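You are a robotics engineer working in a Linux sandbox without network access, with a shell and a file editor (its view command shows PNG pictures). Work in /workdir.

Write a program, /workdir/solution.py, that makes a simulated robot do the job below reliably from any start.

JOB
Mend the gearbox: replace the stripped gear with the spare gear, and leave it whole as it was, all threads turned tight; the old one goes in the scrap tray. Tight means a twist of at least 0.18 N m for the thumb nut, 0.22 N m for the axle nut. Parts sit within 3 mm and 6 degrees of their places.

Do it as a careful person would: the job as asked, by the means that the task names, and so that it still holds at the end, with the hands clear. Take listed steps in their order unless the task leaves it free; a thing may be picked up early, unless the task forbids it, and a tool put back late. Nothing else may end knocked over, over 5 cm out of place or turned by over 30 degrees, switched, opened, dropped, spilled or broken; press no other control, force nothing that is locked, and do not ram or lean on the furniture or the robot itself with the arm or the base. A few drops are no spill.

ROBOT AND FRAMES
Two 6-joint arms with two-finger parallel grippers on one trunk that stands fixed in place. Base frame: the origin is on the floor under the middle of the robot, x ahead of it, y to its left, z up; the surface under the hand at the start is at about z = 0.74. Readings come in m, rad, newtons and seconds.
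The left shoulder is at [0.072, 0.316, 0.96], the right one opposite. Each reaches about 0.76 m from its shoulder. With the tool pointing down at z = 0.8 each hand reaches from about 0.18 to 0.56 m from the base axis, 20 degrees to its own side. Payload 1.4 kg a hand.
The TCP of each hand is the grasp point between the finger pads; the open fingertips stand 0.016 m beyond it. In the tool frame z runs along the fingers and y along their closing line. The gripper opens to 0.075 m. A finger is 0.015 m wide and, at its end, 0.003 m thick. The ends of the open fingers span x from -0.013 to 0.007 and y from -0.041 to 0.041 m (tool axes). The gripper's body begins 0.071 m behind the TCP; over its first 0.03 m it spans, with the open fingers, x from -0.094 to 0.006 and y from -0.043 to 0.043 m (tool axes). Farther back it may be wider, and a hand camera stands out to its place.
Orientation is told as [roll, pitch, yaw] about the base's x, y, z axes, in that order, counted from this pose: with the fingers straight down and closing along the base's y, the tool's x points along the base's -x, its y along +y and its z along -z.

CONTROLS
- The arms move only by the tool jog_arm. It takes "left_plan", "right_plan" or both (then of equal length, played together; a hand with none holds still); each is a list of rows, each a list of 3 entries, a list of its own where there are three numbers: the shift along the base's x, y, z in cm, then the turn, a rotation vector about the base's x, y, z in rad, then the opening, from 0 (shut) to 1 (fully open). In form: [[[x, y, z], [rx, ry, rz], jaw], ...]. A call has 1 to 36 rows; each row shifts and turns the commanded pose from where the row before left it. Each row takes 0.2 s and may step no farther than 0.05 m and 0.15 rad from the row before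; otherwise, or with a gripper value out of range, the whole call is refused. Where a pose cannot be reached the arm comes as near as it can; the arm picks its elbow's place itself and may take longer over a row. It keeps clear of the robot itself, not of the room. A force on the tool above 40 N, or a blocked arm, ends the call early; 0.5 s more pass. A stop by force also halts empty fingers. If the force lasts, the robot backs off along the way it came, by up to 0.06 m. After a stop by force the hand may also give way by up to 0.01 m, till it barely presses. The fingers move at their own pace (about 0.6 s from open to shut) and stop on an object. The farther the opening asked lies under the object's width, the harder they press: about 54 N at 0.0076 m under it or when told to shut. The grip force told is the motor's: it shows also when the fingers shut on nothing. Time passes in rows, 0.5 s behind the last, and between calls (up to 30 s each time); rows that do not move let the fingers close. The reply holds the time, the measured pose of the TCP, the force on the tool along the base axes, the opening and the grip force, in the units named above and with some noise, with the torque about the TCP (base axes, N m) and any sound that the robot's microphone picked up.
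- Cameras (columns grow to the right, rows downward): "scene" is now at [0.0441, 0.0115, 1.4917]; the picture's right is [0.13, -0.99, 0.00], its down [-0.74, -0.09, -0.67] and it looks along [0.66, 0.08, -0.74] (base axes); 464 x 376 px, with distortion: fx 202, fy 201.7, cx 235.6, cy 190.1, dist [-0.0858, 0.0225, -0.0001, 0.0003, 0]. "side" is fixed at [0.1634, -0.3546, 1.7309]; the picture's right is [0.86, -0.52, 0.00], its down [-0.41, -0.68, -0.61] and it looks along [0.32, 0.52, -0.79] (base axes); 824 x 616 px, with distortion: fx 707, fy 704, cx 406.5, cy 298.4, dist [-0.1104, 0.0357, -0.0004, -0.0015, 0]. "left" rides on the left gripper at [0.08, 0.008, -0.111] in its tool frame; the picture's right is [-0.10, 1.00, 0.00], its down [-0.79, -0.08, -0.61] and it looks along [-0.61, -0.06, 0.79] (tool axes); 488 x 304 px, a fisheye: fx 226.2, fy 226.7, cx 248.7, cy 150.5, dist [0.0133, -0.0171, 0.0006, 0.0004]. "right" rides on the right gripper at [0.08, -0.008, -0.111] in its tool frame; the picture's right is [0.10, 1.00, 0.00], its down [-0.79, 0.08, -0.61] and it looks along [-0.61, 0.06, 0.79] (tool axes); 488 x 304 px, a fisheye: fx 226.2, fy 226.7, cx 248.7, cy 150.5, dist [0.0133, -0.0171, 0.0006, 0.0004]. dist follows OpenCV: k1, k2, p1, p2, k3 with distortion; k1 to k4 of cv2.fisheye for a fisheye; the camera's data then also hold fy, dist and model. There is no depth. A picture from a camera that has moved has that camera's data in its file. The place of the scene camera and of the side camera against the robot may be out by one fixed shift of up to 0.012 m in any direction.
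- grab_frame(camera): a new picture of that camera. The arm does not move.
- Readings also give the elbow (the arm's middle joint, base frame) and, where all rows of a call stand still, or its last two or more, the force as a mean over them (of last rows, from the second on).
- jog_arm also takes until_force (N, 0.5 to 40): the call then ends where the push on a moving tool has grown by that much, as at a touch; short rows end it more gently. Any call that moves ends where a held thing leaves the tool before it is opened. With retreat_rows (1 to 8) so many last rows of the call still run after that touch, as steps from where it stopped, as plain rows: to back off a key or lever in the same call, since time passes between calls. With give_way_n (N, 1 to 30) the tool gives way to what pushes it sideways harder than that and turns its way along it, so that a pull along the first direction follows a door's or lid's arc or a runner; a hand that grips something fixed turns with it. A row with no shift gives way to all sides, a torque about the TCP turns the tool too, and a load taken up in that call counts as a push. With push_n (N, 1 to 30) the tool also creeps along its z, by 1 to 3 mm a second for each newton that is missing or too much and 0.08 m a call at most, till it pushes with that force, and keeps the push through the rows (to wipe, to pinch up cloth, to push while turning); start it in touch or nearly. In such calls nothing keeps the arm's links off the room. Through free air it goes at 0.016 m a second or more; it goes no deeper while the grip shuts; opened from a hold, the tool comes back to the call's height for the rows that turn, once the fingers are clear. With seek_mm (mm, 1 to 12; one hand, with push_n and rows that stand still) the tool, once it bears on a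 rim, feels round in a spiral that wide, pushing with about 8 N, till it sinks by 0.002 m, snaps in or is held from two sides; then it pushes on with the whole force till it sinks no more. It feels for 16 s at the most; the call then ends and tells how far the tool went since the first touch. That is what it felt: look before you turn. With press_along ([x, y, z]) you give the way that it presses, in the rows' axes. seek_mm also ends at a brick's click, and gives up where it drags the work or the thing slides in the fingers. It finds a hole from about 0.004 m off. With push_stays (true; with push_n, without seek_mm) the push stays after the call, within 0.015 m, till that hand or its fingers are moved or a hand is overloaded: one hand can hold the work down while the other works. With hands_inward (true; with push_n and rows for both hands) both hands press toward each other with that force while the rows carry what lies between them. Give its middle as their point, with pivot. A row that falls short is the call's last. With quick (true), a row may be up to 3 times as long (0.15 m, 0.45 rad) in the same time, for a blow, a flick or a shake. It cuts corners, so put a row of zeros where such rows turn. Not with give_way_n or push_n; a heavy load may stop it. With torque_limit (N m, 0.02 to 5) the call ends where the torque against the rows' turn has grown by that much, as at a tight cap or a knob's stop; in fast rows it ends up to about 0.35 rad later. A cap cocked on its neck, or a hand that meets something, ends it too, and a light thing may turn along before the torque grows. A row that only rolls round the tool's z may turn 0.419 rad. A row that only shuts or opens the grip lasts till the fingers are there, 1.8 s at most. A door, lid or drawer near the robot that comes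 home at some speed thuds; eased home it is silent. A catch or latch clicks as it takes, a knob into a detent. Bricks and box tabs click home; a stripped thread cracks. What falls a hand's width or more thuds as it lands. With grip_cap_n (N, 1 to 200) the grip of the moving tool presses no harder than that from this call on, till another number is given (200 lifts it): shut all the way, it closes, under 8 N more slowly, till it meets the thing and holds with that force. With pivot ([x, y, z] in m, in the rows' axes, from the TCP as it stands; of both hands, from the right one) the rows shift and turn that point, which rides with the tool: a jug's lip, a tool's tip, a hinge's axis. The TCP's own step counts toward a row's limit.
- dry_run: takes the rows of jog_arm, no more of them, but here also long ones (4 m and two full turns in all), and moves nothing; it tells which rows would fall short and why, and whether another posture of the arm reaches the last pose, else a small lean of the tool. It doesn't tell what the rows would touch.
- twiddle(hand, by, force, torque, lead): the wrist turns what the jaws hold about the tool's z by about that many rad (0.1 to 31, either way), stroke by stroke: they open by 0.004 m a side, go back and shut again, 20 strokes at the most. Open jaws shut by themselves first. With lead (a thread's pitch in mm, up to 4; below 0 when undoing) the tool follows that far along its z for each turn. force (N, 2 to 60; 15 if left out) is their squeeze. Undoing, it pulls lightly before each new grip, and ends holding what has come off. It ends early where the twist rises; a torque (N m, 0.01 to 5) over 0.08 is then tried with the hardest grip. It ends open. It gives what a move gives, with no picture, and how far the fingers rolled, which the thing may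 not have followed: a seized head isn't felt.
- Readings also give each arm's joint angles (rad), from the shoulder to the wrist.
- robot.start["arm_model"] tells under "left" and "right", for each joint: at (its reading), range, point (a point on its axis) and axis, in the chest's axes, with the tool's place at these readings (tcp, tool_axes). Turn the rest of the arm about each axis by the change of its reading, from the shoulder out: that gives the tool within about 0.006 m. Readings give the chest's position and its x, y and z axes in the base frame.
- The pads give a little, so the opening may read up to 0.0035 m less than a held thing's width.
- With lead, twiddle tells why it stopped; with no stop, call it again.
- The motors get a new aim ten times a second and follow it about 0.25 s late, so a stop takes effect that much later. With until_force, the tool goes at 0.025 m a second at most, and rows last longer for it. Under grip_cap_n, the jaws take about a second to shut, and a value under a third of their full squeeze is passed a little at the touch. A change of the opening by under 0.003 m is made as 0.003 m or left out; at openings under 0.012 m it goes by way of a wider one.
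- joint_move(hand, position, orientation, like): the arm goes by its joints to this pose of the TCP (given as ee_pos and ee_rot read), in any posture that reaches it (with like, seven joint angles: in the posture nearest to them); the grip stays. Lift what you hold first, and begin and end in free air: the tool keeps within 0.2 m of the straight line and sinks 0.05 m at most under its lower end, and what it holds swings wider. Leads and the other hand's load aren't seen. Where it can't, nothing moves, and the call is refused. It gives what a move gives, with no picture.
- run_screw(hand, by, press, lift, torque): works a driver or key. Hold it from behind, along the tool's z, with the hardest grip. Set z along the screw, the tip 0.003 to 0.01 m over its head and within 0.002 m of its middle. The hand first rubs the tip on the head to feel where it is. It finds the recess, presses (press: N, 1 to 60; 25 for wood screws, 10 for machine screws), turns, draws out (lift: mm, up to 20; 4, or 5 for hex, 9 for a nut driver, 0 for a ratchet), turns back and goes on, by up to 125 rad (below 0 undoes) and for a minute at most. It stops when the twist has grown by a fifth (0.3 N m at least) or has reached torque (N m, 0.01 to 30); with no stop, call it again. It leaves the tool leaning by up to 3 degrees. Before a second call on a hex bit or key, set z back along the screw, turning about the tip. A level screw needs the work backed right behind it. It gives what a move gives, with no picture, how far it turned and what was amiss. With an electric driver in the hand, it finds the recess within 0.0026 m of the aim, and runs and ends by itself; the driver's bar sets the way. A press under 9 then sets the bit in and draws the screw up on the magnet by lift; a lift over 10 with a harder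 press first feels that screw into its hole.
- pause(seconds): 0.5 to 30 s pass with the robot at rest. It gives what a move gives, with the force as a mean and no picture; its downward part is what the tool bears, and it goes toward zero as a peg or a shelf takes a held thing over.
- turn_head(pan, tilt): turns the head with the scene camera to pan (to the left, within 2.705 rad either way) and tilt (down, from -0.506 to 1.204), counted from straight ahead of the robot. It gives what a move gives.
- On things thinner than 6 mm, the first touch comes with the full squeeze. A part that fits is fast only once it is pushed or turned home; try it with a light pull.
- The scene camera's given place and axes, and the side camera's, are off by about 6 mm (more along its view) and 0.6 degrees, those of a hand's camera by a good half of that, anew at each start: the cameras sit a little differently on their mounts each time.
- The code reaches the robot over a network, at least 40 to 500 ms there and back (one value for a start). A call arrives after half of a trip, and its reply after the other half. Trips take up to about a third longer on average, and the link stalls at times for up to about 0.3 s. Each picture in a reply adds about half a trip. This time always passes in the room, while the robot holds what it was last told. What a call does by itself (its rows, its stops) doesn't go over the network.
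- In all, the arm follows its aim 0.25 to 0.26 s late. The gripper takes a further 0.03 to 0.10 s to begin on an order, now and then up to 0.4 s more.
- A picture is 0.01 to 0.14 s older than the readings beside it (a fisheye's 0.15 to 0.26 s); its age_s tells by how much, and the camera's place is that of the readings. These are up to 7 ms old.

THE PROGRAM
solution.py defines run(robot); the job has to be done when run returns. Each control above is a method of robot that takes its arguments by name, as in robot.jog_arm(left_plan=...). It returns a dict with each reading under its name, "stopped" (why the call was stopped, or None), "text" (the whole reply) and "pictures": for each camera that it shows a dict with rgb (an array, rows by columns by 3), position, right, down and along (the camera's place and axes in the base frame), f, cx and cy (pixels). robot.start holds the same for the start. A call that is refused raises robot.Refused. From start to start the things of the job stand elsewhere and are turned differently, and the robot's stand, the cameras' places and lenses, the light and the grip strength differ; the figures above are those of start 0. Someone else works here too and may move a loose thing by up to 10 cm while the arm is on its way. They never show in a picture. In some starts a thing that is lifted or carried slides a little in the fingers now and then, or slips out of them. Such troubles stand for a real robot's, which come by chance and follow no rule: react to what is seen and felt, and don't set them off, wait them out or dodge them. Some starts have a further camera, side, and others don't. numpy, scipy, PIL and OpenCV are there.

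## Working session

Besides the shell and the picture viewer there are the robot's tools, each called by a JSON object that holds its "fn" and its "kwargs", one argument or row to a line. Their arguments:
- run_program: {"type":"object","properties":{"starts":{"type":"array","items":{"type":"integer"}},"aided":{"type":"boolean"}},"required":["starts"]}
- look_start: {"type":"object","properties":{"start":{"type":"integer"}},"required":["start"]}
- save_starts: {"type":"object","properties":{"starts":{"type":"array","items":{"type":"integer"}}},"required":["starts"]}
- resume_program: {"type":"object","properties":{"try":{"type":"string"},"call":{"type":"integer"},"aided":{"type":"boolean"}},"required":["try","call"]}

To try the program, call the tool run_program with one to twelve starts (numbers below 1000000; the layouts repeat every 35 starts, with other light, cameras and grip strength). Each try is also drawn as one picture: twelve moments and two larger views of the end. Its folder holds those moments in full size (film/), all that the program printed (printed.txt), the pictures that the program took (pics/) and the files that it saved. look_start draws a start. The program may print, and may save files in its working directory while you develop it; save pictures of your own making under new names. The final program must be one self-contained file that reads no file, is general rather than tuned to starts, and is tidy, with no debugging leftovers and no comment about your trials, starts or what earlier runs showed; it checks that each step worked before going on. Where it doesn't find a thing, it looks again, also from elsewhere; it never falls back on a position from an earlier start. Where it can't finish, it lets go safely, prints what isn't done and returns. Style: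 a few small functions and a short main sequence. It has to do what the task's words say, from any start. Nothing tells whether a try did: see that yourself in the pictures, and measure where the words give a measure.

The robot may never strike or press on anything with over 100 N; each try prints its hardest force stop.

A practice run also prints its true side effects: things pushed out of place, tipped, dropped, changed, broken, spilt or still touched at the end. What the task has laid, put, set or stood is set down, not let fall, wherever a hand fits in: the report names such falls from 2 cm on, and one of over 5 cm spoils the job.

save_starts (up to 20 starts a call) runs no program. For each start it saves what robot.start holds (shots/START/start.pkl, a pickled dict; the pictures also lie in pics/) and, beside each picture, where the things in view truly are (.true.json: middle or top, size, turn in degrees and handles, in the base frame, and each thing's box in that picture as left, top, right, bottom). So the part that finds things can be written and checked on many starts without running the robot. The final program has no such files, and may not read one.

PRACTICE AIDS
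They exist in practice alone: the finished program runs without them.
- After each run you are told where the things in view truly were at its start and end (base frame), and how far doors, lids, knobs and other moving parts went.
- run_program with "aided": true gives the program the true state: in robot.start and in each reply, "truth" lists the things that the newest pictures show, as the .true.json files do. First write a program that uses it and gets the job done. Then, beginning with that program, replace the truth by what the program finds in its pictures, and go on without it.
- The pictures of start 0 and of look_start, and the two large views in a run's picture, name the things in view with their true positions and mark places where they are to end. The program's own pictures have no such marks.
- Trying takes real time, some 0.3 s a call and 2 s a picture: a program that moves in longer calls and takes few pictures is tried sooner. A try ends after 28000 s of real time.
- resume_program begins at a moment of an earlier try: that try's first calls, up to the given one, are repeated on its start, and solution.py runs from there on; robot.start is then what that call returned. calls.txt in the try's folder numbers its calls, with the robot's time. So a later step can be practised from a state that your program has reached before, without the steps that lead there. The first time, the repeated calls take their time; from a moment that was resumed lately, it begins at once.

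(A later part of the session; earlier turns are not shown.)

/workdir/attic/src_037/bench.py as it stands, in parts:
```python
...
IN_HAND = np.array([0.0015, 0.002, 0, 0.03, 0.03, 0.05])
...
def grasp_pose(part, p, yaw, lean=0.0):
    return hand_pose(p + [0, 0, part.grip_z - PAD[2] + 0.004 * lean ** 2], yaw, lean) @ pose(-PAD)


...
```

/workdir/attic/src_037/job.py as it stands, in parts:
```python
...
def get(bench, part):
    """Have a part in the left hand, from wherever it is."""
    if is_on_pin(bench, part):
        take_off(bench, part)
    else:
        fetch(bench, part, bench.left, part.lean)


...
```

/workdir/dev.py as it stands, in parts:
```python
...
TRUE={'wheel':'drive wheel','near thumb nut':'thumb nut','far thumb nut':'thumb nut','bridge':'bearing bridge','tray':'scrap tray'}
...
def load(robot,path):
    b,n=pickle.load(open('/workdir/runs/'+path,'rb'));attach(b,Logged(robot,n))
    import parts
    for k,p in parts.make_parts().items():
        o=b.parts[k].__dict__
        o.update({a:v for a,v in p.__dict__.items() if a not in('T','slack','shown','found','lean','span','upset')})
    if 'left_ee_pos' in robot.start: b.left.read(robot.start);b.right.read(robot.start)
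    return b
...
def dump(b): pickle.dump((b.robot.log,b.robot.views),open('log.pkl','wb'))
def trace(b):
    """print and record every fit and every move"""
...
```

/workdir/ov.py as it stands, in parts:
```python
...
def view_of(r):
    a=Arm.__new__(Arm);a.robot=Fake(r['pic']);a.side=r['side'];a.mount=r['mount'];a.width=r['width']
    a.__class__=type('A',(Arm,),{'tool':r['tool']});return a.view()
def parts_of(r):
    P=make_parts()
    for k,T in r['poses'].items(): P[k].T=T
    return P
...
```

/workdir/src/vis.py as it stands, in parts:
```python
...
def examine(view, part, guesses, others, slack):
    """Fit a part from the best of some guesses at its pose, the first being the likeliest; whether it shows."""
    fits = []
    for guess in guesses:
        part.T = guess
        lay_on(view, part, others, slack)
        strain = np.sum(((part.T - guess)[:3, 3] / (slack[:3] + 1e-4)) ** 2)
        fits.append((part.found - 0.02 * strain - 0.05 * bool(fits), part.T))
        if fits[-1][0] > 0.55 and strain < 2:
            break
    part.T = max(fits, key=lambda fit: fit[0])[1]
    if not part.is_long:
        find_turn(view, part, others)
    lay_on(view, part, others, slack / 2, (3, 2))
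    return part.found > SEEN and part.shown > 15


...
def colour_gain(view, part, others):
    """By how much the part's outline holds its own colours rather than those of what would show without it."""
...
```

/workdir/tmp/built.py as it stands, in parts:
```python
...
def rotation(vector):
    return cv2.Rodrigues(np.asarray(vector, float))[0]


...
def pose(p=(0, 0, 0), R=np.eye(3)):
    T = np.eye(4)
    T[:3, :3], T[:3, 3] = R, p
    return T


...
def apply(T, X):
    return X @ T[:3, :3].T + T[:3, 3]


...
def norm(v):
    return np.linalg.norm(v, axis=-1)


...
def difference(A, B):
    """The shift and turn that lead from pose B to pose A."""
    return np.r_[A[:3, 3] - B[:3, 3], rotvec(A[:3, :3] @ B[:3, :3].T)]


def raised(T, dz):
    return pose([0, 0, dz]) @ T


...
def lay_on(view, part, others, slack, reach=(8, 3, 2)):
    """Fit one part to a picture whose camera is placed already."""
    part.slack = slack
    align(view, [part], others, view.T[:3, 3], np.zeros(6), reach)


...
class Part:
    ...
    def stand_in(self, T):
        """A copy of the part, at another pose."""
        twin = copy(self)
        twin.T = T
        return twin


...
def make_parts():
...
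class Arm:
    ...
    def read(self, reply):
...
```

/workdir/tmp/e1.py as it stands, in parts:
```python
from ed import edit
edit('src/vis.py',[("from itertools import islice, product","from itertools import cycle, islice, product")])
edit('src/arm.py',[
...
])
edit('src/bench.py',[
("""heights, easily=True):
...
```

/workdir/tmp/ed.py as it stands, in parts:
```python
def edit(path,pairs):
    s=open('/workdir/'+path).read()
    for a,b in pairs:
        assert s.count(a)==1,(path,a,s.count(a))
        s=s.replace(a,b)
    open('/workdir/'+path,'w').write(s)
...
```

View /workdir/tmp/a.png

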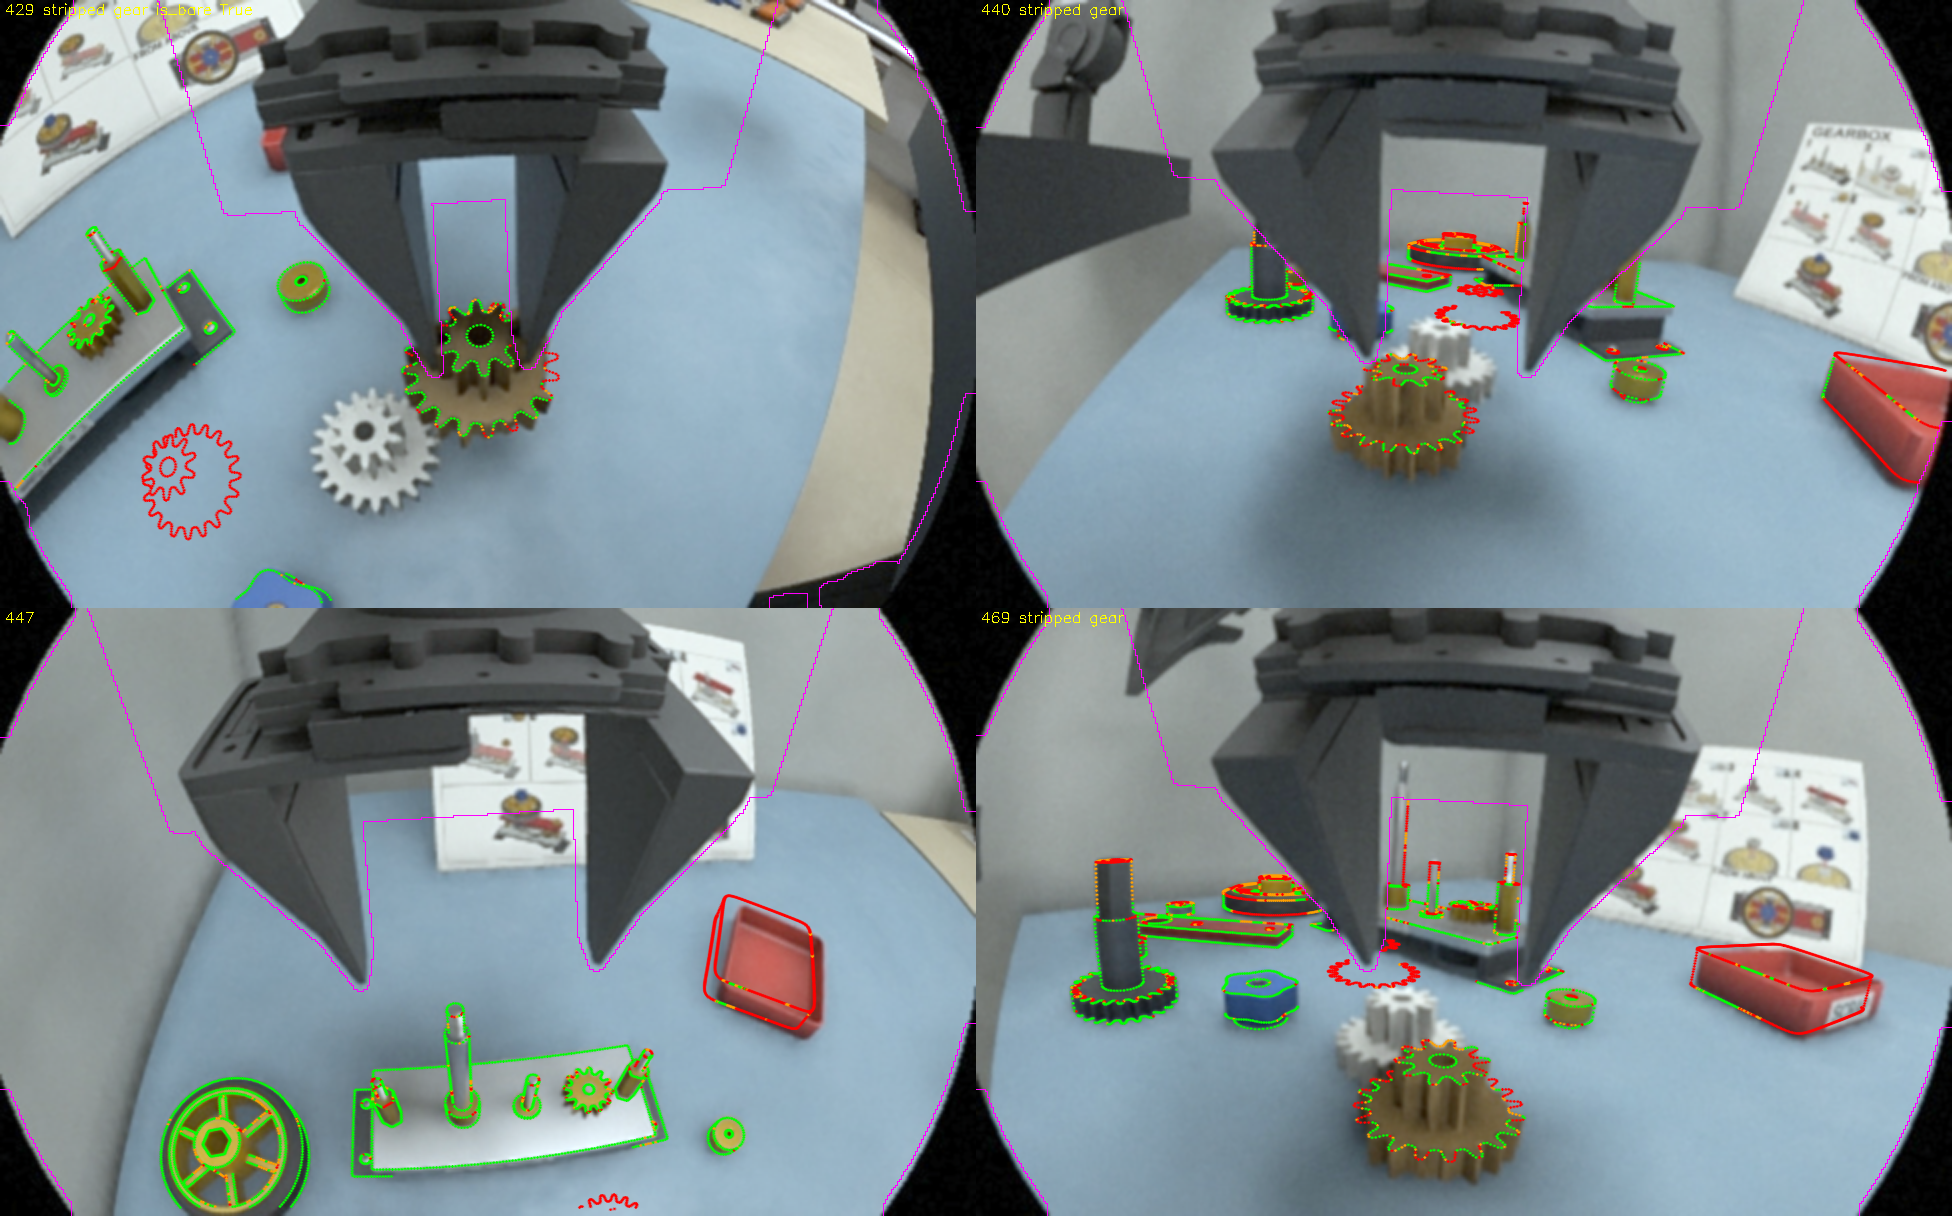

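```bash
cd /workdir && cat > tmp/sights.py <<'EOF'
import re,glob,sys,collections
d=collections.defaultdict(list)
for f in sorted(g for r in sys.argv[1:] for g in glob.glob(f'/workdir/runs/{r}_start*/trace.txt')):
    L=open(f).read().split('\n')
    for i,l in enumerate(L):
        if l.startswith('<< sight'):
            m=re.search(r'fit (\w) err .*? box \S+ ([a-z ]+) (\d+)/([\d.]+)',L[i-1])
            if m and 'True' in l: d[m[2],m[1]].append(float(m[4]))
        if l.startswith('<< height_on_pin'): pass
for k,v in sorted(d.items()): print(k,len(v),' '.join('%d'%round(100*x) for x in sorted(v)[:16]),'... median',sorted(v)[len(v)//2])
EOF
python3 tmp/sights.py 033 034 040; sed -n 460,572p runs/040_start151/trace.txt | grep -v " move \| fit " | cut -c1-200 | tail -14;  sed -n 1642,1692p runs/040_start151/trace.txt | grep -v " move " | cut -c1-200 | head -24
```

```text
('axle nut', 'l') 31 63 67 68 70 70 70 70 71 72 72 73 73 74 74 74 75 ... median 0.75
('bridge', 'l') 30 76 76 77 78 78 78 80 81 83 84 86 86 86 86 87 87 ... median 0.87
('far thumb nut', 'l') 29 67 71 73 74 76 76 77 78 79 80 80 81 81 82 82 83 ... median 0.82
('near thumb nut', 'l') 31 52 54 60 66 66 72 72 74 75 76 76 79 79 80 80 80 ... median 0.8
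('output gear', 'l') 34 55 56 57 57 59 59 59 60 60 62 62 62 63 63 63 63 ... median 0.64
('spacer', 'l') 29 58 59 60 64 65 65 65 66 66 67 67 67 68 68 69 69 ... median 0.69
('spare gear', 'l') 82 40 41 46 56 57 57 60 62 62 63 64 64 64 64 65 65 ... median 0.74
('stripped gear', 'l') 15 42 50 50 52 54 54 54 55 55 55 56 58 60 61 62 ... median 0.55
('stripped gear', 'r') 21 42 47 48 49 49 50 51 51 54 54 55 55 55 56 56 56 ... median 0.55
('tray', 'l') 17 47 56 59 60 60 60 62 62 66 66 67 67 70 75 76 78 ... median 0.66
('tray', 'r') 20 41 45 48 49 56 56 56 60 62 65 66 71 72 74 74 76 ... median 0.66
('wheel', 'l') 43 75 75 75 75 75 75 76 76 76 76 77 77 77 77 77 77 ... median 0.77
<< inspect False cpu 1.0 None [(array([338.,  46., 754.]), -78.0, 0)]
>> inspect stripped gear
<< inspect False  None [(array([338.,  46., 754.]), -78.0, 0)]
>> inspect stripped gear
<< inspect False  None [(array([338.,  46., 754.]), -78.0, 0)]
>> inspect stripped gear
<< inspect False  None [(array([338.,  46., 754.]), -78.0, 0)]
>> inspect stripped gear
<< inspect False  None [(array([338.,  46., 754.]), -78.0, 0)]
>> inspect stripped gear
<< inspect False  None [(array([338.,  46., 754.]), -78.0, 0)]
>> inspect stripped gear
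<< inspect False  None [(array([338.,  46., 754.]), -78.0, 0)]
Trouble: the stripped gear is nowhere to be had.
   real time 13:01:33 ('axle nut', array([507.2, 247.1, 882. ]), [(array([507., 250., 891.]), -132.0, 0)])
>> scrap stripped gear
>> withdraw
>> free_hands
<< is_in_tray False  [338.3  42.7 740. ] up [  0.   0. 100.] yaw -6 [(array([339.,  45., 754.]), -81.0, 0)]
>> upright_poses tray
>> fetch stripped gear
>> stray_poses stripped gear
>> inspect stripped gear
1839 t4340  fit l err [ 7.7  1.9 -1.8 12.7 46.  15.3] box 0.55   
1844 t4351  fit l err [ 7.5  7.1 -0.6  4.  50.7 10.6] box 0.81   
<< inspect True cpu 5.6 [339.1  41.3 740. ] up [  0.   0. 100.] yaw -9 [(array([339.,  45., 754.]), -81.0, 0)]
1851 t4375  fit r err [  5.  -15.2  -6.3 -37.   68.5  39.1] box None   
1851 t4375  fit r err [  5.9 -16.   -3.8 -31.1  75.8  38.4] box None   
1851 t4375  fit r err [  5.9 -15.9  -3.9 -31.3  75.8  38.4] box None   
1851 t4375  fit r err [  4.6 -15.2  -6.6 -37.8  67.3  39.4] box None stripped gear 99/0.42  (array([340.3,  44.1]), -9) [(array([339.,  45., 754.]), -81.0, 0)]
1851 t4375  fit r err [  4.9 -15.2  -6.4 -37.   68.1  39.1] box None stripped gear 100/0.42  (array([340.5,  44.5]), -9) [(array([339.,  45., 754.]), -81.0, 0)]
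<< sight True 
<< hover_over right [338.1  39.7 772.1] yaw 63 lean 42 w 27 True 
1853 t4381  grip 0 w 27.4  tcp [-169.2 -205.9   31.2] yaw 64 
1858 t4391  fit r err [  4.9 -15.2  -6.4 -37.   68.1  39.1] box None stripped gear 100/0.42 hand [17.9  0.2 25.9] [-669.4   -7.4] at [620.3 -62.2 791.3]  [(array([615., -53., 804.]), -142.0, 1)]
   hold stripped gear 85/0.18 [17.9  0.2 25.9] [-669.4   -7.4] at [620.3 -62.2 791.3] -69 [(array([615., -53., 804.]), -142.0, 1)]
1859 t4391  fit r err [  4.9 -15.2  -6.4 -37.   68.1  39.1] box None stripped gear 85/0.18 hand [17.9  0.2 25.9] [-669.4   -7.4] at [620.3 -62.2 791.3]  [(array([615., -53., 804.]), -142.0, 1)]
1859 t4391  fit r err [ 12.8 -14.2  -9.5 -33.3  45.3  64.9] box None tray 147/0.56 stripped gear 85/0.18 hand [17.9  0.2 25.9] [-669.4   -7.4] at [629.9 -52.1 789.9] (array([617.7, -65.4]), 142) [(arr
```

```bash
cd /workdir && grep -n "checkpoint\|Trouble" runs/040_start145/trace.txt | cut -c1-100; awk '/>> put_on output gear/{c++} c==1' runs/040_start145/trace.txt | grep -v " fit " | cut -c1-170 | head -90
```

```text
31:checkpoint survey  29
77:checkpoint put_aside axle nut 104
99:checkpoint put_aside spacer 120
122:checkpoint put_aside wheel 137
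171:checkpoint put_aside near thumb nut 202
264:checkpoint put_aside far thumb nut 347
287:checkpoint put_aside bridge 366
310:checkpoint put_aside output gear 383
367:checkpoint scrap stripped gear 428
411:checkpoint put_on spare gear 458
622:Trouble: the output gear does not go on.
680:checkpoint put_on output gear 678
725:checkpoint put_on bridge 713
833:checkpoint put_on far thumb nut 873
895:checkpoint put_on near thumb nut 952
912:Trouble: the wheel left the fingers.
959:checkpoint put_on wheel 1000
991:checkpoint put_on spacer 1022
1054:checkpoint put_on axle nut 1116
>> put_on output gear
>> fetch output gear
>> upright_poses output gear
459 t1251  move l  tcp [  1.3 -42.1 160. ] yaw -54 miss [0.5 0.7 0.5] F [-0.3 -1.3 -1.4] w 45.4 
460 t1256  move l  tcp [-122.9  -51.4  115.4] yaw 28 miss [ 0.1 -1.1  2.3] F [ 2.7 -0.4  0.3] w 45.4 
461 t1258  move l  tcp [-123.4  -50.   104.3] yaw 28 miss [-0.5  0.3 -0.8] F [ 0.8 -0.8  1.3] w 45.4 
<< sight True cpu 1.4
465 t1266  move l  tcp [-182.6  -67.2  115.2] yaw -31 miss [ 0.2 -1.2  2.1] F [ 2.2  0.  -0.5] w 45.4 
466 t1267  move l  tcp [-184.5  -66.   103.6] yaw -31 miss [-1.8 -0.1 -1.5] F [0.  0.7 1.2] w 45.4 
<< sight True 
<< hover_over left [274.6 283.2 784. ] yaw -32 lean 0 w 24 True cpu 2.2
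469 t1274  move l  tcp [-185.5  -67.2   42.5] yaw -32 miss [-3.1 -0.4 -1.5] F [ 0.6 -1.2  1.2] w 45.4 
470 t1276  nudge [3.1 0.4]  tcp [-183.9  -66.7   42.5] yaw -32
471 t1278  nudge [ 1.5 -0.1]  tcp [-182.8  -66.9   42.2] yaw -32
472 t1279  grip 0 w 24.8  tcp [-182.8  -66.7   42.2] yaw -32 
473 t1281  move l  at [277.7 283.3 766.9] miss [2.7 0.3 1.9] F [-0.2  0.  -3.4] w 24.8 
>> pecks
474 t1283  move l  at [280.3 283.1 787.4] miss [2. 0. 2.] F [ 0.  -0.7 -3.3] w 24.8 
475 t1290  move l  off [  -0.5   -0.   122.8    0.9    1.1 1050.3] miss [-0.4 -0.  -1.6] F [-2.7  0.6 -2.3] w 24.8 
476 t1292  move l  off [   0.2    0.3  122.5    1.5   -2.9 1050.9] miss [0.2 0.2 2.1] F [ 1.5  0.1 -0.7] w 24.8 
   hold output gear 148/0.61 [ 0.4  0.  42.2] [42.9 -8.8] off [  -4.3   -0.6  122.6   36.6  -14.5 1034.2] 60 [(array([453., 350., 945.]), -30.0, 0)]
479 t1296  move l  off [  -0.8   -0.4  108.6    5.9    2.6 1050. ] miss [-0.6 -0.5  0.2] F [ 0.3  0.1 -0.4] w 24.8 
   hold output gear 153/0.63 [ 0.4  0.1 42.2] [51.3 -7.3] off [  -1.4   -0.2  108.8   15.1   -0.6 1052.3] 61 [(array([456., 351., 931.]), -30.0, 2)]
481 t1299  nudge [1.4 0.2]  off [  -0.4   -0.5  108.8   16.7   -6.  1049.9]
482 t1301  nudge [0.4 0.5]  off [  -0.9   -0.3  108.6   17.9   -4.3 1049.1]
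483 t1303  move l  off [  -0.9   -0.4   94.5    4.     0.9 1049. ] miss [-0.8 -0.6 -0.1] F [ 0.3 -0.2 -0.8] w 24.8 
484 t1306  move l  off [  -0.2   -0.1   80.8    2.3    0.5 1051.7] miss [-0.2 -0.1  0.3] F [ 0.8 -0.2 -0.1] w 24.8 
485 t1309  move l  off [  -0.6   -0.6   73.6    0.7    0.8 1051.6] miss [-0.6 -0.6  6.8] F [0.6 1.8 8.4] w 24.8 
486 t1311  move l  off [  -1.4   -0.5   82.     3.8    4.9 1051.2] miss [-1.2 -0.6  0.4] F [-1.  -1.2 -2.4] w 24.8 
487 t1313  move l  off [  -0.9   -0.3   78.5   -3.2    6.2 1048.1] miss [-0.7 -1.   0.9] F [ 0.3  0.  -0.3] w 24.8 
   hold output gear 155/0.63 [ 0.4  0.1 42.2] [49.6 -8.4] off [  -0.7   -0.7   78.6   -4.5    7.6 1052.4] 61 [(array([457., 352., 900.]), -30.0, 3)]
489 t1315  nudge [0.7 1.6]  off [  -0.6   -0.5   78.5   -0.7    5.4 1051.8]
490 t1317  nudge [0.6 1.4]  off [  -0.7   -0.4   78.4    0.1    5.1 1051.6]
491 t1320  move l  off [  -0.6   -0.2   75.1   -7.2    6.5 1055.8] miss [-0.5 -0.7 10.7] F [ 2.   0.  11.4] w 24.8 
492 t1322  move l  off [  -1.7   -2.3   82.5   -4.1    2.3 1048.6] miss [-1.6 -3.  -0.6] F [ 0.8  0.1 -3.9] w 24.8 
493 t1324  move l  off [  -0.7    0.1   80.2   -5.4    1.4 1055. ] miss [-0.8  0.3  1.1] F [-0.6 -1.1 -0.1] w 24.8 
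   hold output gear 155/0.63 [ 0.2  0.2 42.2] [55.  -9.9] off [  -0.8   -0.8   80.4   -2.5    0.6 1054. ] 61 [(array([456., 352., 902.]), -30.0, 3)]
495 t1326  nudge [0.8 0.8]  off [  -0.6   -1.2   80.6   -3.2    0.4 1052.6]
496 t1328  nudge [0.6 1.2]  off [  -0.7   -1.2   80.6   -3.1    0.7 1052.5]
497 t1331  move l  off [  -0.5   -1.5   74.7   -5.3    1.4 1052.9] miss [-0.6 -1.3  8.1] F [ 0.7 -0.1  7. ] w 24.8 
498 t1333  move l  off [  -2.3   -1.9   76.2   -1.7   10.1 1052.3] miss [-2.  -1.7 -6.5] F [-3.7 -3.5 -8.3] w 24.8 
499 t1334  move l  off [  -0.2   -1.5   80.9   -2.5    5.1 1051.1] miss [-0.1 -0.4  2.2] F [-2.6 -1.2 -1.8] w 24.8 
   hold output gear 155/0.64 [ 0.1  0.1 42.2] [55.  -9.6] off [  -0.3   -0.8   80.5   -1.3    4.7 1052.7] 61 [(array([457., 352., 902.]), -30.0, 3)]
501 t1338  move l  off [  -0.6   -1.4   74.4   -1.6    4.8 1052.3] miss [-0.5 -0.3  7.9] F [1.7 0.6 7.4] w 24.8 
502 t1340  move l  off [  -1.3   -1.8   81.1    0.     7.  1051.2] miss [-1.1 -0.7 -1.3] F [ 0.8 -0.6 -3.1] w 24.8 
503 t1342  move l  off [  -0.8   -1.    77.9   -2.5    7.  1049.1] miss [-0.6 -2.5 -0.5] F [ 0.3 -0.2 -0.2] w 24.8 
   hold output gear 156/0.62 [ 0.1  0.1 42.2] [56.1 -9.8] off [  -0.8   -0.7   78.2   -0.6    5.4 1047.2] 60 [(array([457., 352., 900.]), -30.0, 3)]
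505 t1345  nudge [0.8 2.5]  off [  -0.6   -0.8   78.2    1.9    3.1 1046.9]
506 t1346  nudge [0.6 2.6]  off [  -0.6   -0.9   78.1    1.9    3.3 1046.8]
507 t1349  move l  off [  -0.7   -0.4   75.    -2.4    5.9 1049. ] miss [-0.6 -2.  10.9] F [ 0.8 -0.2  9.7] w 24.8 
508 t1351  move l  off [  -2.2   -0.7   77.2   -0.1    9.2 1048.7] miss [-1.9 -2.3 -5.8] F [ -1.2  -3.6 -11.6] w 24.8 
509 t1353  move l  off [   0.1   -0.3   82.4   -4.7   -2.6 1050.7] miss [ 0.8 -0.2  3.4] F [ 3.6  0.8 -0.2] w 24.8 
   hold output gear 155/0.64 [ 0.   0.1 42.2] [57.  -9.5] off [  -0.5   -0.6   81.8   -4.7    0.3 1049.5] 60 [(array([457., 352., 903.]), -30.0, 3)]
511 t1356  nudge [-0.4  0.6]  off [  -1.6   -1.    80.8   -3.3    4.  1048.1]
512 t1357  nudge [0.7 1. ]  off [  -1.3   -1.1   80.6   -3.5    3.5 1047.9]
513 t1360  move l  off [  -1.2   -0.7   74.4   -4.4    0.4 1049.9] miss [-0.3 -0.6  7.8] F [-0.2 -0.1  6.5] w 24.8 
514 t1362  move l  off [  -1.6   -1.1   82.3   -2.7    4.7 1051.4] miss [-0.6 -0.9 -0.1] F [ 0.9 -1.1 -2.8] w 24.8 
515 t1364  move l  off [  -1.2   -1.3   76.7   -1.5   13.  1049.5] miss [-1.7 -1.  -1.7] F [-2.3 -0.3 -1.5] w 24.8 
   hold output gear 155/0.63 [ 0.1  0.1 42.2] [59.2 -9.9] off [  -0.9   -1.    77.2    0.4    8.3 1051.5] 61 [(array([457., 352., 899.]), -30.0, 3)]
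517 t1367  nudge [1.8 1. ]  off [  -0.7   -1.    77.4    0.1    7.7 1051.5]
518 t1368  nudge [1.6 1. ]  off [  -0.7   -1.2   77.3    0.4    7.8 1051.2]
519 t1371  move l  off [  -0.5   -1.5   75.4   -1.9    7.8 1049.3] miss [-1.2 -1.3 12.1] F [-0.2  0.   7.9] w 24.8 
520 t1373  move l  off [  -1.1   -1.2   84.4    0.9   11.7 1052. ] miss [-1.6 -1.   1. ] F [-0.1 -0.6 -3.3] w 24.8 
521 t1375  move l  off [  -0.8   -0.7   80.    -0.5    4.9 1050.9] miss [ 0.3 -1.5  0.6] F [ 3.9  0.3 -0.5] w 24.8 
   hold output gear 156/0.63 [ 0.   0.1 42.2] [ 58.6 -10. ] off [  -1.    -0.8   79.5   -1.     7.4 1050.9] 61 [(array([457., 352., 901.]), -30.0, 3)]
523 t1378  nudge [0.1 1.7]  off [  -1.8   -1.    78.8    1.7   11.7 1051.3]
524 t1379  nudge [0.9 1.9]  off [  -1.3   -1.1   78.6    2.5    9.8 1049.7]
525 t1382  move l  off [  -1.1   -0.2   75.1   -7.2   -2.2 1053.2] miss [-0.4 -0.9 10.5] F [ 1.4 -1.4  6.1] w 24.8 
526 t1384  move l  off [  -1.9   -1.1   81.9   -1.5    5.7 1051.9] miss [-0.8 -1.8 -1.2] F [-2.4 -1.7 -3.5] w 24.8 
527 t1386  move l  off [  -0.7   -0.6   79.2   -2.7    8.6 1050.9] miss [-1.4 -1.2  0.1] F [-4.5 -1.3 -1.6] w 24.8 
   hold output gear 156/0.63 [-0.   0.1 42.2] [59.  -9.2] off [  -0.4   -0.9   79.9   -2.5    5.9 1050.2] 61 [(array([457., 352., 901.]), -30.0, 3)]
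529 t1388  nudge [1.3 1.8]  off [  -0.4   -1.2   80.    -0.9    5.1 1050. ]
530 t1390  nudge [1.3 2.1]  off [  -0.4   -1.3   80.    -0.9    5.1 1049.9]
531 t1393  move l  off [  -0.4   -0.8   76.4   -2.6   10.8 1051.6] miss [-0.9 -1.4 10.4] F [ 1.3 -1.1  7.6] w 24.8 
532 t1395  move l  off [  -1.    -1.2   84.3   -1.1   11.7 1050.5] miss [-1.5 -1.9 -0.1] F [-1.  -0.3 -3.2] w 24.8 
533 t1397  move l  off [   0.    -3.1   81.3   -1.7    7.1 1046.8] miss [ 0.2 -1.1  0.9] F [ 4.2  0.8 -1.5] w 24.8 
   hold output gear 157/0.62 [-0.   0.1 42.2] [ 59.5 -10. ] off [  -0.7   -0.9   80.6   -0.6    9.  1050.2] 61 [(array([457., 352., 902.]), -30.0, 3)]
535 t1399  nudge [ 0.8 -0.9]  off [  -0.9   -1.4   80.2   -4.    12.  1050.8]
536 t1401  nudge [ 1.  -0.4]  off [  -0.6   -1.1   80.2   -4.6   10.4 1052.1]
537 t1404  move l  off [  -1.    -1.3   74.9   -1.8    5.6 1051.1] miss [-0.8  0.7  8.7] F [0.7 1.9 8. ] w 24.8 
538 t1406  move l  off [  -1.7   -1.6   82.1    1.8    9.7 1052.2] miss [-1.4  0.3 -0.7] F [-0.5  0.  -3.7] w 24.8 
539 t1408  move l  off [  -1.3    1.3   80.6    0.5    6.6 1050.3] miss [-1.1 -1.3  1.8] F [-0.2 -1.2  0.6] w 24.8 
   hold output gear 156/0.62 [-0.   0.1 42.2] [59.2 -8.4] off [  -0.4   -0.7   81.4    0.1    4.1 1046.3] 60 [(array([457., 352., 903.]), -30.0, 3)]
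541 t1410  nudge [0.3 3.4]  off [  -0.4   -0.8   81.4    4.3    2.9 1045.7]
542 t1412  nudge [0.4 3.5]  off [  -0.4   -1.    81.4    4.2    3.  1045.5]
543 t1415  move l  off [  -0.8   -1.    75.6   -3.7    8.5 1046. ] miss [-0.5 -3.4  8.2] F [ 1.1 -1.9  4.4] w 24.8 
544 t1417  move l  off [  -2.2   -1.2   77.4   -0.6   12.1 1047.8] miss [-1.8 -3.6 -6.2] F [-1.5 -3.4 -9.6] w 24.8 
545 t1418  move l  off [  -0.5   -1.3   82.2   -4.3   -0.5 1048.5] miss [ 0.3 -0.3  2.6] F [3.2 1.6 0.5] w 24.8 
   hold output gear 156/0.62 [-0.1  0.1 42.2] [61.8 -8.6] off [  -0.9   -0.8   81.4   -3.2   -0.4 1048. ] 60 [(array([457., 352., 903.]), -30.0, 3)]
547 t1422  move l  off [  -1.    -0.9   74.3   -5.4   -0.  1050.1] miss [-0.2  0.2  6.9] F [1.6 0.7 5.8] w 24.8 
```

```bash
cd /workdir
cat > tmp/holds.py <<'EOF'
"""first check_hold of each grip: estimate against truth"""
from fake import *
import dev
def holds(runs):
    for d in sorted(g for r in runs for g in glob.glob(f'/workdir/runs/{r}_start*')):
        run=d.split('/')[-1];log,views=load(run);prev=None
        for r in views:
            if r['side']=='scene': continue
            if r['held'] and r['tag'].startswith(r['held']):
                first=not(prev and prev['held']==r['held'])
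                T=r['poses'][r['held']];p=make.get(r['held'])
                ts=[t for t in r['truth'] or [] if t['name']==dev.TRUE.get(r['held'],r['held'])]
                c=apply(T,np.array([0,0,p.height/2]));ts=[t for t in ts if norm(np.array(t['centre'])-c)<.03]
                if ts: yield run,log,r,first,np.array(ts[0]['centre']),ts[0]['tilt']
            prev=r
make=make_parts()
if __name__=='__main__':
    import collections;D=collections.defaultdict(list)
    for run,log,r,first,c,tilt in holds(sys.argv[1:]):
        if first:
            T=r['poses'][r['held']];p=make[r['held']];e=(apply(T,np.array([0,0,p.height/2]))-c)*1e3;et=np.degrees(np.arccos(min(1,abs(T[2,2]))))
            D[r['held']].append(e[2])
            if abs(e[2])>2.8 or abs(et-tilt)>2.2: print(run,r['n'],r['held'],r['side'],'err',e,'tilt est %.1f true %d'%(et,tilt),'found %.2f'%r['found'][r['held']][1])
    for k,v in D.items(): print(k,len(v),'z err median %.1f'%np.median(v),'sd %.1f'%(1.48*np.median(np.abs(v-np.median(v)))))
EOF
cd tmp && python3 holds.py 033 034 040
```

```text
033_start103 370 bridge left err [ 1.2 -2.2  2.3] tilt est 2.4 true 0 found 0.88
033_start103 532 bridge left err [ 0.9 -0.3  5.8] tilt est 5.8 true 1 found 0.62
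033_start117 368 far thumb nut left err [ 1.7 -2.   3.1] tilt est 1.0 true 2 found 0.85
033_start117 400 bridge left err [ 1.  -3.6  3. ] tilt est 1.3 true 0 found 0.88
033_start117 644 stripped gear right err [-0.2  1.5 -4. ] tilt est 0.4 true 1 found 0.45
033_start44 504 stripped gear left err [ 1.5 -3.3  4.1] tilt est 0.3 true 1 found 0.48
034_start120 534 bridge left err [ 1.3 -2.5  4.9] tilt est 5.0 true 0 found 0.72
034_start121 377 far thumb nut left err [ 1.6 -2.3  3.4] tilt est 1.2 true 1 found 0.85
034_start121 447 stripped gear left err [ -0.8 -13.3   5. ] tilt est 0.9 true 1 found 0.38
034_start122 122 spacer left err [-0.8 -2.4  3.2] tilt est 0.9 true 1 found 0.68
034_start123 101 axle nut left err [-1.1  2.   4.7] tilt est 1.3 true 0 found 0.50
034_start123 424 stripped gear right err [-0.  -2.1 -4. ] tilt est 1.1 true 2 found 0.29
034_start124 101 axle nut left err [ 1.7 -0.5  0.2] tilt est 3.3 true 1 found 0.77
034_start124 817 spacer left err [-0.4  0.4  0.3] tilt est 2.4 true 0 found 0.71
034_start126 407 stripped gear left err [  9.6 -14.4   6.9] tilt est 0.5 true 2 found 0.30
034_start126 1004 spacer left err [-0.2  0.5  0.6] tilt est 2.3 true 0 found 0.75
034_start127 560 bridge left err [1.4 1.6 9.3] tilt est 7.5 true 1 found 0.61
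034_start128 130 spacer left err [-1.8  0.9  3.1] tilt est 0.5 true 1 found 0.65
034_start128 405 bridge left err [0.4 0.7 3.8] tilt est 4.4 true 1 found 0.74
034_start129 121 spacer left err [-2.  -2.3  3.1] tilt est 2.4 true 1 found 0.67
034_start129 450 stripped gear right err [-1.1 -4.4 -8.9] tilt est 1.1 true 1 found 0.39
034_start130 401 stripped gear left err [  3.9 -11.5   4.7] tilt est 1.4 true 1 found 0.32
034_start130 421 stripped gear left err [ 1.7 -7.2  5.1] tilt est 0.8 true 1 found 0.41
034_start131 125 spacer left err [ 0.3 -2.1  3.6] tilt est 2.8 true 0 found 0.68
034_start131 223 near thumb nut left err [-0.7 -0.4  4.5] tilt est 1.6 true 3 found 0.86
040_start144 545 bridge left err [0.5 2.  2.9] tilt est 3.1 true 1 found 0.84
040_start145 478 output gear left err [-0.2 -2.1  4.1] tilt est 2.2 true 0 found 0.61
040_start145 1012 spacer left err [ 0.5  1.  -0.1] tilt est 2.4 true 0 found 0.68
040_start147 119 spacer left err [ 0.1 -0.7  2.5] tilt est 3.6 true 0 found 0.66
040_start148 102 axle nut left err [-0.4  0.3  3.1] tilt est 1.4 true 1 found 0.80
040_start149 100 axle nut left err [ 0.2 -3.2  1.1] tilt est 3.5 true 0 found 0.75
040_start149 452 bridge left err [ 0.2 -1.2  4.9] tilt est 4.1 true 0 found 0.75
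040_start149 510 stripped gear left err [  1.5 -11.5   6.8] tilt est 0.5 true 1 found 0.51
040_start151 105 axle nut left err [ 1.4 -3.   0.8] tilt est 2.9 true 0 found 0.80
040_start151 123 spacer left err [-1.8 -1.5  2.9] tilt est 2.6 true 1 found 0.72
040_start151 1719 spacer left err [ 0.2 -2.2 -0.1] tilt est 2.3 true 0 found 0.67
040_start152 100 axle nut left err [ 1.  -2.9  2.9] tilt est 5.7 true 2 found 0.74
040_start152 428 stripped gear right err [-5.1 -1.1 -3.6] tilt est 0.4 true 2 found 0.41
040_start155 119 spacer left err [-1.4 -1.3  3.1] tilt est 1.0 true 1 found 0.66
axle nut 60 z err median 0.3 sd 1.0
spacer 59 z err median 1.0 sd 1.6
wheel 68 z err median 1.4 sd 0.7
near thumb nut 59 z err median 0.6 sd 0.8
far thumb nut 59 z err median 0.4 sd 1.1
bridge 60 z err median 0.9 sd 1.0
output gear 61 z err median -0.1 sd 1.0
stripped gear 61 z err median 0.9 sd 2.0
spare gear 51 z err median -0.4 sd 0.7
```

```bash
cd /workdir && cat > tmp/holdset.py <<'EOF'
"""cache of first holds with their initial guess"""
from holds import *
import re
out=[];tr={}
for run,log,r,first,c,tilt in holds(['033','034','040']):
    if not first or r['side']!='left': continue
    if run not in tr: tr={run:open(f'/workdir/runs/{run}/trace.txt').read().split('\n')}
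    L=tr[run];ls=[l for i,l in enumerate(L) if ' hand [' in l and any(l.startswith('%d t'%n) for n in(r['n'],r['n']-1))]
    if not ls: continue
    m=re.search(r'hand \[(.*?)\] \[(.*?)\]',ls[0]);p=np.array(m[1].split(),float)/1e3;a=np.array(m[2].split(),float)/1e3
    H=inv(r['tool'])@r['poses'][r['held']];z=np.r_[a,np.sign(H[2,2])*np.sqrt(1-a@a)]
    G=pose(p,rotation(np.cross(H[:3,2],z))@H[:3,:3])
    out.append((run,r,G,c,tilt))
pickle.dump(out,open('holdset.pkl','wb'));print(len(out))
EOF
cat > tmp/tholds.py <<'EOF'
from fake import *
import ov,collections
S=pickle.load(open('holdset.pkl','rb'));res=[]
S=[s for s in S if s[1]['held']!='stripped gear'][int(sys.argv[1])::2]
P=make_parts()
for run,r,G,c,tilt in S:
    V=ov.view_of(r);V.T=r['mount'];part=P[r['held']]
    others=[P[k].stand_in(inv(r['tool'])@T) for k,T in r['poses'].items() if T is not None and k!=r['held']]
    rows=[]
    for k in(0,1,2,3,4,5,6,-1,-2):
        g=raised(G,.0025*k);part.T=g;lay_on(V,part,others,IN_HAND);f1=part.found;d=difference(part.T,g)
        lay_on(V,part,others,IN_HAND/2,(3,2));T=r['tool']@part.T
        rows.append((k,f1,d,part.found,(apply(T,np.array([0,0,part.height/2]))-c)*1e3,np.degrees(np.arccos(min(1,abs(T[2,2]))))))
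    res.append((run,r['n'],r['held'],tilt,rows))
pickle.dump(res,open(f'tholds{sys.argv[1]}.pkl','wb'))
EOF
cd tmp && python3 holdset.py && (python3 tholds.py 0 & python3 tholds.py 1; wait) && cat > tholds_eval.py <<'EOF'
import pickle,numpy as np,collections,sys
np.set_printoptions(precision=1,suppress=True,linewidth=200)
R=pickle.load(open('tholds0.pkl','rb'))+pickle.load(open('tholds1.pkl','rb'))
SL=np.array([0.0015, 0.002, 0, 0.03, 0.03, 0.05])+1e-4
def pick(rows,wt,pen,early,ws=0.02):
    fits=[]
    for r in rows:
        s=(r[2]/SL)**2;strain=s[:3].sum()+wt*s[3:5].sum()
        fits.append((r[1]-ws*strain-pen*bool(fits),r))
        if early and fits[-1][0]>.55 and strain<early: break
    return max(fits,key=lambda f:f[0])[1]
if __name__=='__main__':
  for name,a in dict(now=(0,.05,2),tilt1=(1,.05,2),tilt2=(2,.05,2),all0=(0,.05,0),all1=(1,.05,0),all2=(2,.05,0),all1p3=(1,.03,0),all2p8=(2,.08,0)).items():
    D=collections.defaultdict(list)
    for run,n,part,tilt,rows in R:
        r=pick(rows,*a);D[part.replace('near ','').replace('far ','')].append((r[4][2],r[5]-tilt,r[0],np.hypot(*r[4][:2])))
    print('%-7s'%name,' | '.join('%s z>2.5:%d t>2:%d k:%d'%(k[:6],(abs(np.array(v)[:,0]-np.median(np.array(v)[:,0]))>2.5).sum(),(abs(np.array(v)[:,1])>2).sum(),(np.array(v)[:,2]!=0).sum()) for k,v in sorted(D.items())))
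EOF
python3 tholds_eval.py
```

```text
518
now     axle n z>2.5:2 t>2:5 k:4 | bridge z>2.5:6 t>2:6 k:0 | output z>2.5:2 t>2:3 k:1 | spacer z>2.5:3 t>2:7 k:0 | spare  z>2.5:3 t>2:0 k:1 | thumb  z>2.5:5 t>2:1 k:2 | wheel z>2.5:1 t>2:1 k:6
tilt1   axle n z>2.5:2 t>2:5 k:4 | bridge z>2.5:1 t>2:2 k:5 | output z>2.5:2 t>2:2 k:2 | spacer z>2.5:3 t>2:7 k:0 | spare  z>2.5:3 t>2:0 k:1 | thumb  z>2.5:5 t>2:1 k:2 | wheel z>2.5:1 t>2:0 k:7
tilt2   axle n z>2.5:2 t>2:4 k:4 | bridge z>2.5:1 t>2:2 k:5 | output z>2.5:1 t>2:0 k:4 | spacer z>2.5:3 t>2:5 k:3 | spare  z>2.5:3 t>2:0 k:1 | thumb  z>2.5:5 t>2:1 k:3 | wheel z>2.5:1 t>2:0 k:7
all0    axle n z>2.5:2 t>2:5 k:4 | bridge z>2.5:1 t>2:1 k:5 | output z>2.5:0 t>2:1 k:3 | spacer z>2.5:3 t>2:7 k:1 | spare  z>2.5:3 t>2:0 k:1 | thumb  z>2.5:4 t>2:1 k:4 | wheel z>2.5:0 t>2:0 k:9
all1    axle n z>2.5:2 t>2:5 k:4 | bridge z>2.5:1 t>2:1 k:5 | output z>2.5:0 t>2:0 k:4 | spacer z>2.5:4 t>2:6 k:2 | spare  z>2.5:3 t>2:0 k:1 | thumb  z>2.5:4 t>2:1 k:4 | wheel z>2.5:0 t>2:0 k:9
all2    axle n z>2.5:2 t>2:4 k:4 | bridge z>2.5:1 t>2:1 k:5 | output z>2.5:0 t>2:0 k:5 | spacer z>2.5:3 t>2:5 k:3 | spare  z>2.5:3 t>2:0 k:1 | thumb  z>2.5:4 t>2:1 k:5 | wheel z>2.5:0 t>2:0 k:9
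all1p3  axle n z>2.5:2 t>2:5 k:6 | bridge z>2.5:1 t>2:1 k:6 | output z>2.5:0 t>2:0 k:5 | spacer z>2.5:3 t>2:6 k:7 | spare  z>2.5:2 t>2:0 k:5 | thumb  z>2.5:3 t>2:1 k:10 | wheel z>2.5:0 t>2:0 k:10
all2p8  axle n z>2.5:2 t>2:5 k:3 | bridge z>2.5:1 t>2:1 k:5 | output z>2.5:0 t>2:0 k:4 | spacer z>2.5:3 t>2:7 k:0 | spare  z>2.5:3 t>2:0 k:0 | thumb  z>2.5:5 t>2:1 k:2 | wheel z>2.5:1 t>2:0 k:7
```

```bash
cd /workdir/tmp && python3 - <<'EOF'
from ed import *
edit('src/vis.py',[('''        strain = np.sum(((part.T - guess)[:3, 3] / (slack[:3] + 1e-4)) ** 2)
        fits.append((part.found - 0.02 * strain - 0.05 * bool(fits), part.T))
        if fits[-1][0] > 0.55 and strain < 2:
            break
''','''        strain = np.sum((difference(part.T, guess) / (slack + 1e-4))[:5] ** 2)
        fits.append((part.found - 0.02 * strain - 0.05 * bool(fits), part.T))
''')])
edit('src/bench.py',[('0.004 * lean ** 2','0.007 * lean ** 2')])
EOF
cat > tsights.py <<'EOF'
from fake import *
import ov,dev,re,collections
D=collections.defaultdict(list)
for d in sorted(g for r in sys.argv[1:] for g in glob.glob(f'/workdir/runs/{r}_start*')):
    run=d.split('/')[-1];log,views=load(run);L=open(d+'/trace.txt').read().split('\n')
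    for i,l in enumerate(L):
        if l.startswith('<< sight'):
            m=re.search(r'^(\d+) t\d+  fit (\w) err .*? box \S+ ([a-z ]+) (\d+)/([\d.]+)',L[i-1])
            if not m: continue
            r=[v for v in views if v['n']==int(m[1])]
            if not r: continue
            r=r[-1];P=ov.parts_of(r);part=P[m[3]];V=ov.view_of(r)
            g=colour_gain(V,part,[p for p in P.values() if p.T is not None and p is not part])
            ts=[t for t in r['truth'] or [] if t['name']==dev.TRUE.get(part.name,part.name)]
            c=apply(part.T,np.array([0,0,part.height/2]));e=min([norm(np.array(t.get('centre',t.get('top')))[:2]-c[:2]) for t in ts],default=1)
            D[part.name,'there' if e<(.02 if part.name=='tray' else .009) else 'not'].append((float(m[5]),g))
for k,v in sorted(D.items()):
    v=sorted(v,reverse=k[1]=='not');print(k,len(v),' '.join('%d/%d'%(100*a,100*b) for a,b in v[:14]),' colour range %.2f..%.2f'%(min(b for a,b in v),max(b for a,b in v)))
EOF
python3 tsights.py 033 034 040
```

```text
('axle nut', 'there') 31 63/72 67/86 68/85 70/53 70/86 70/87 70/89 71/53 72/63 72/87 73/87 73/87 74/84 74/86  colour range 0.53..0.90
('bridge', 'not') 3 12/-27 7/18 3/-21  colour range -0.28..0.19
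('bridge', 'there') 30 76/80 76/80 77/82 78/81 78/83 78/85 80/85 81/87 83/85 84/88 86/86 86/87 86/87 86/88  colour range 0.81..0.89
('far thumb nut', 'there') 29 67/93 71/89 73/92 74/94 76/91 76/92 77/92 78/91 79/92 80/91 80/92 81/90 81/93 82/90  colour range 0.90..0.94
('near thumb nut', 'there') 31 52/95 54/95 60/94 66/94 66/95 72/91 72/93 74/94 75/92 76/91 76/93 79/90 79/92 80/90  colour range 0.90..0.96
('output gear', 'there') 34 55/43 56/31 56/64 56/66 59/55 59/58 59/68 60/57 60/59 62/64 62/65 62/76 63/57 63/62  colour range 0.32..0.76
('spacer', 'there') 29 57/72 59/65 60/65 64/65 65/67 65/70 65/71 66/66 66/72 67/62 67/63 67/68 68/66 68/72  colour range 0.63..0.75
('spare gear', 'not') 11 84/83 83/91 79/87 76/71 74/66 71/76 65/72 46/72 23/61 21/63 10/49  colour range 0.50..0.91
('spare gear', 'there') 75 26/46 40/43 41/73 56/58 56/58 56/62 60/58 62/50 62/55 63/61 64/63 64/66 64/66 64/79  colour range 0.43..0.94
('stripped gear', 'not') 3 55/90 54/89 27/83  colour range 0.84..0.91
('stripped gear', 'there') 53 28/87 30/90 31/88 31/89 31/89 31/89 31/89 31/89 31/89 31/90 32/89 33/88 34/90 35/90  colour range 0.80..0.93
('tray', 'not') 2 60/87 2/-10  colour range -0.11..0.87
('tray', 'there') 36 41/90 45/85 47/85 48/96 49/85 56/88 56/91 56/95 56/95 59/84 60/85 60/86 60/92 62/88  colour range 0.83..0.98
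('wheel', 'there') 43 75/87 75/88 75/88 75/89 75/89 75/89 76/87 76/89 76/89 76/93 77/88 77/89 77/89 77/89  colour range 0.87..0.94
```

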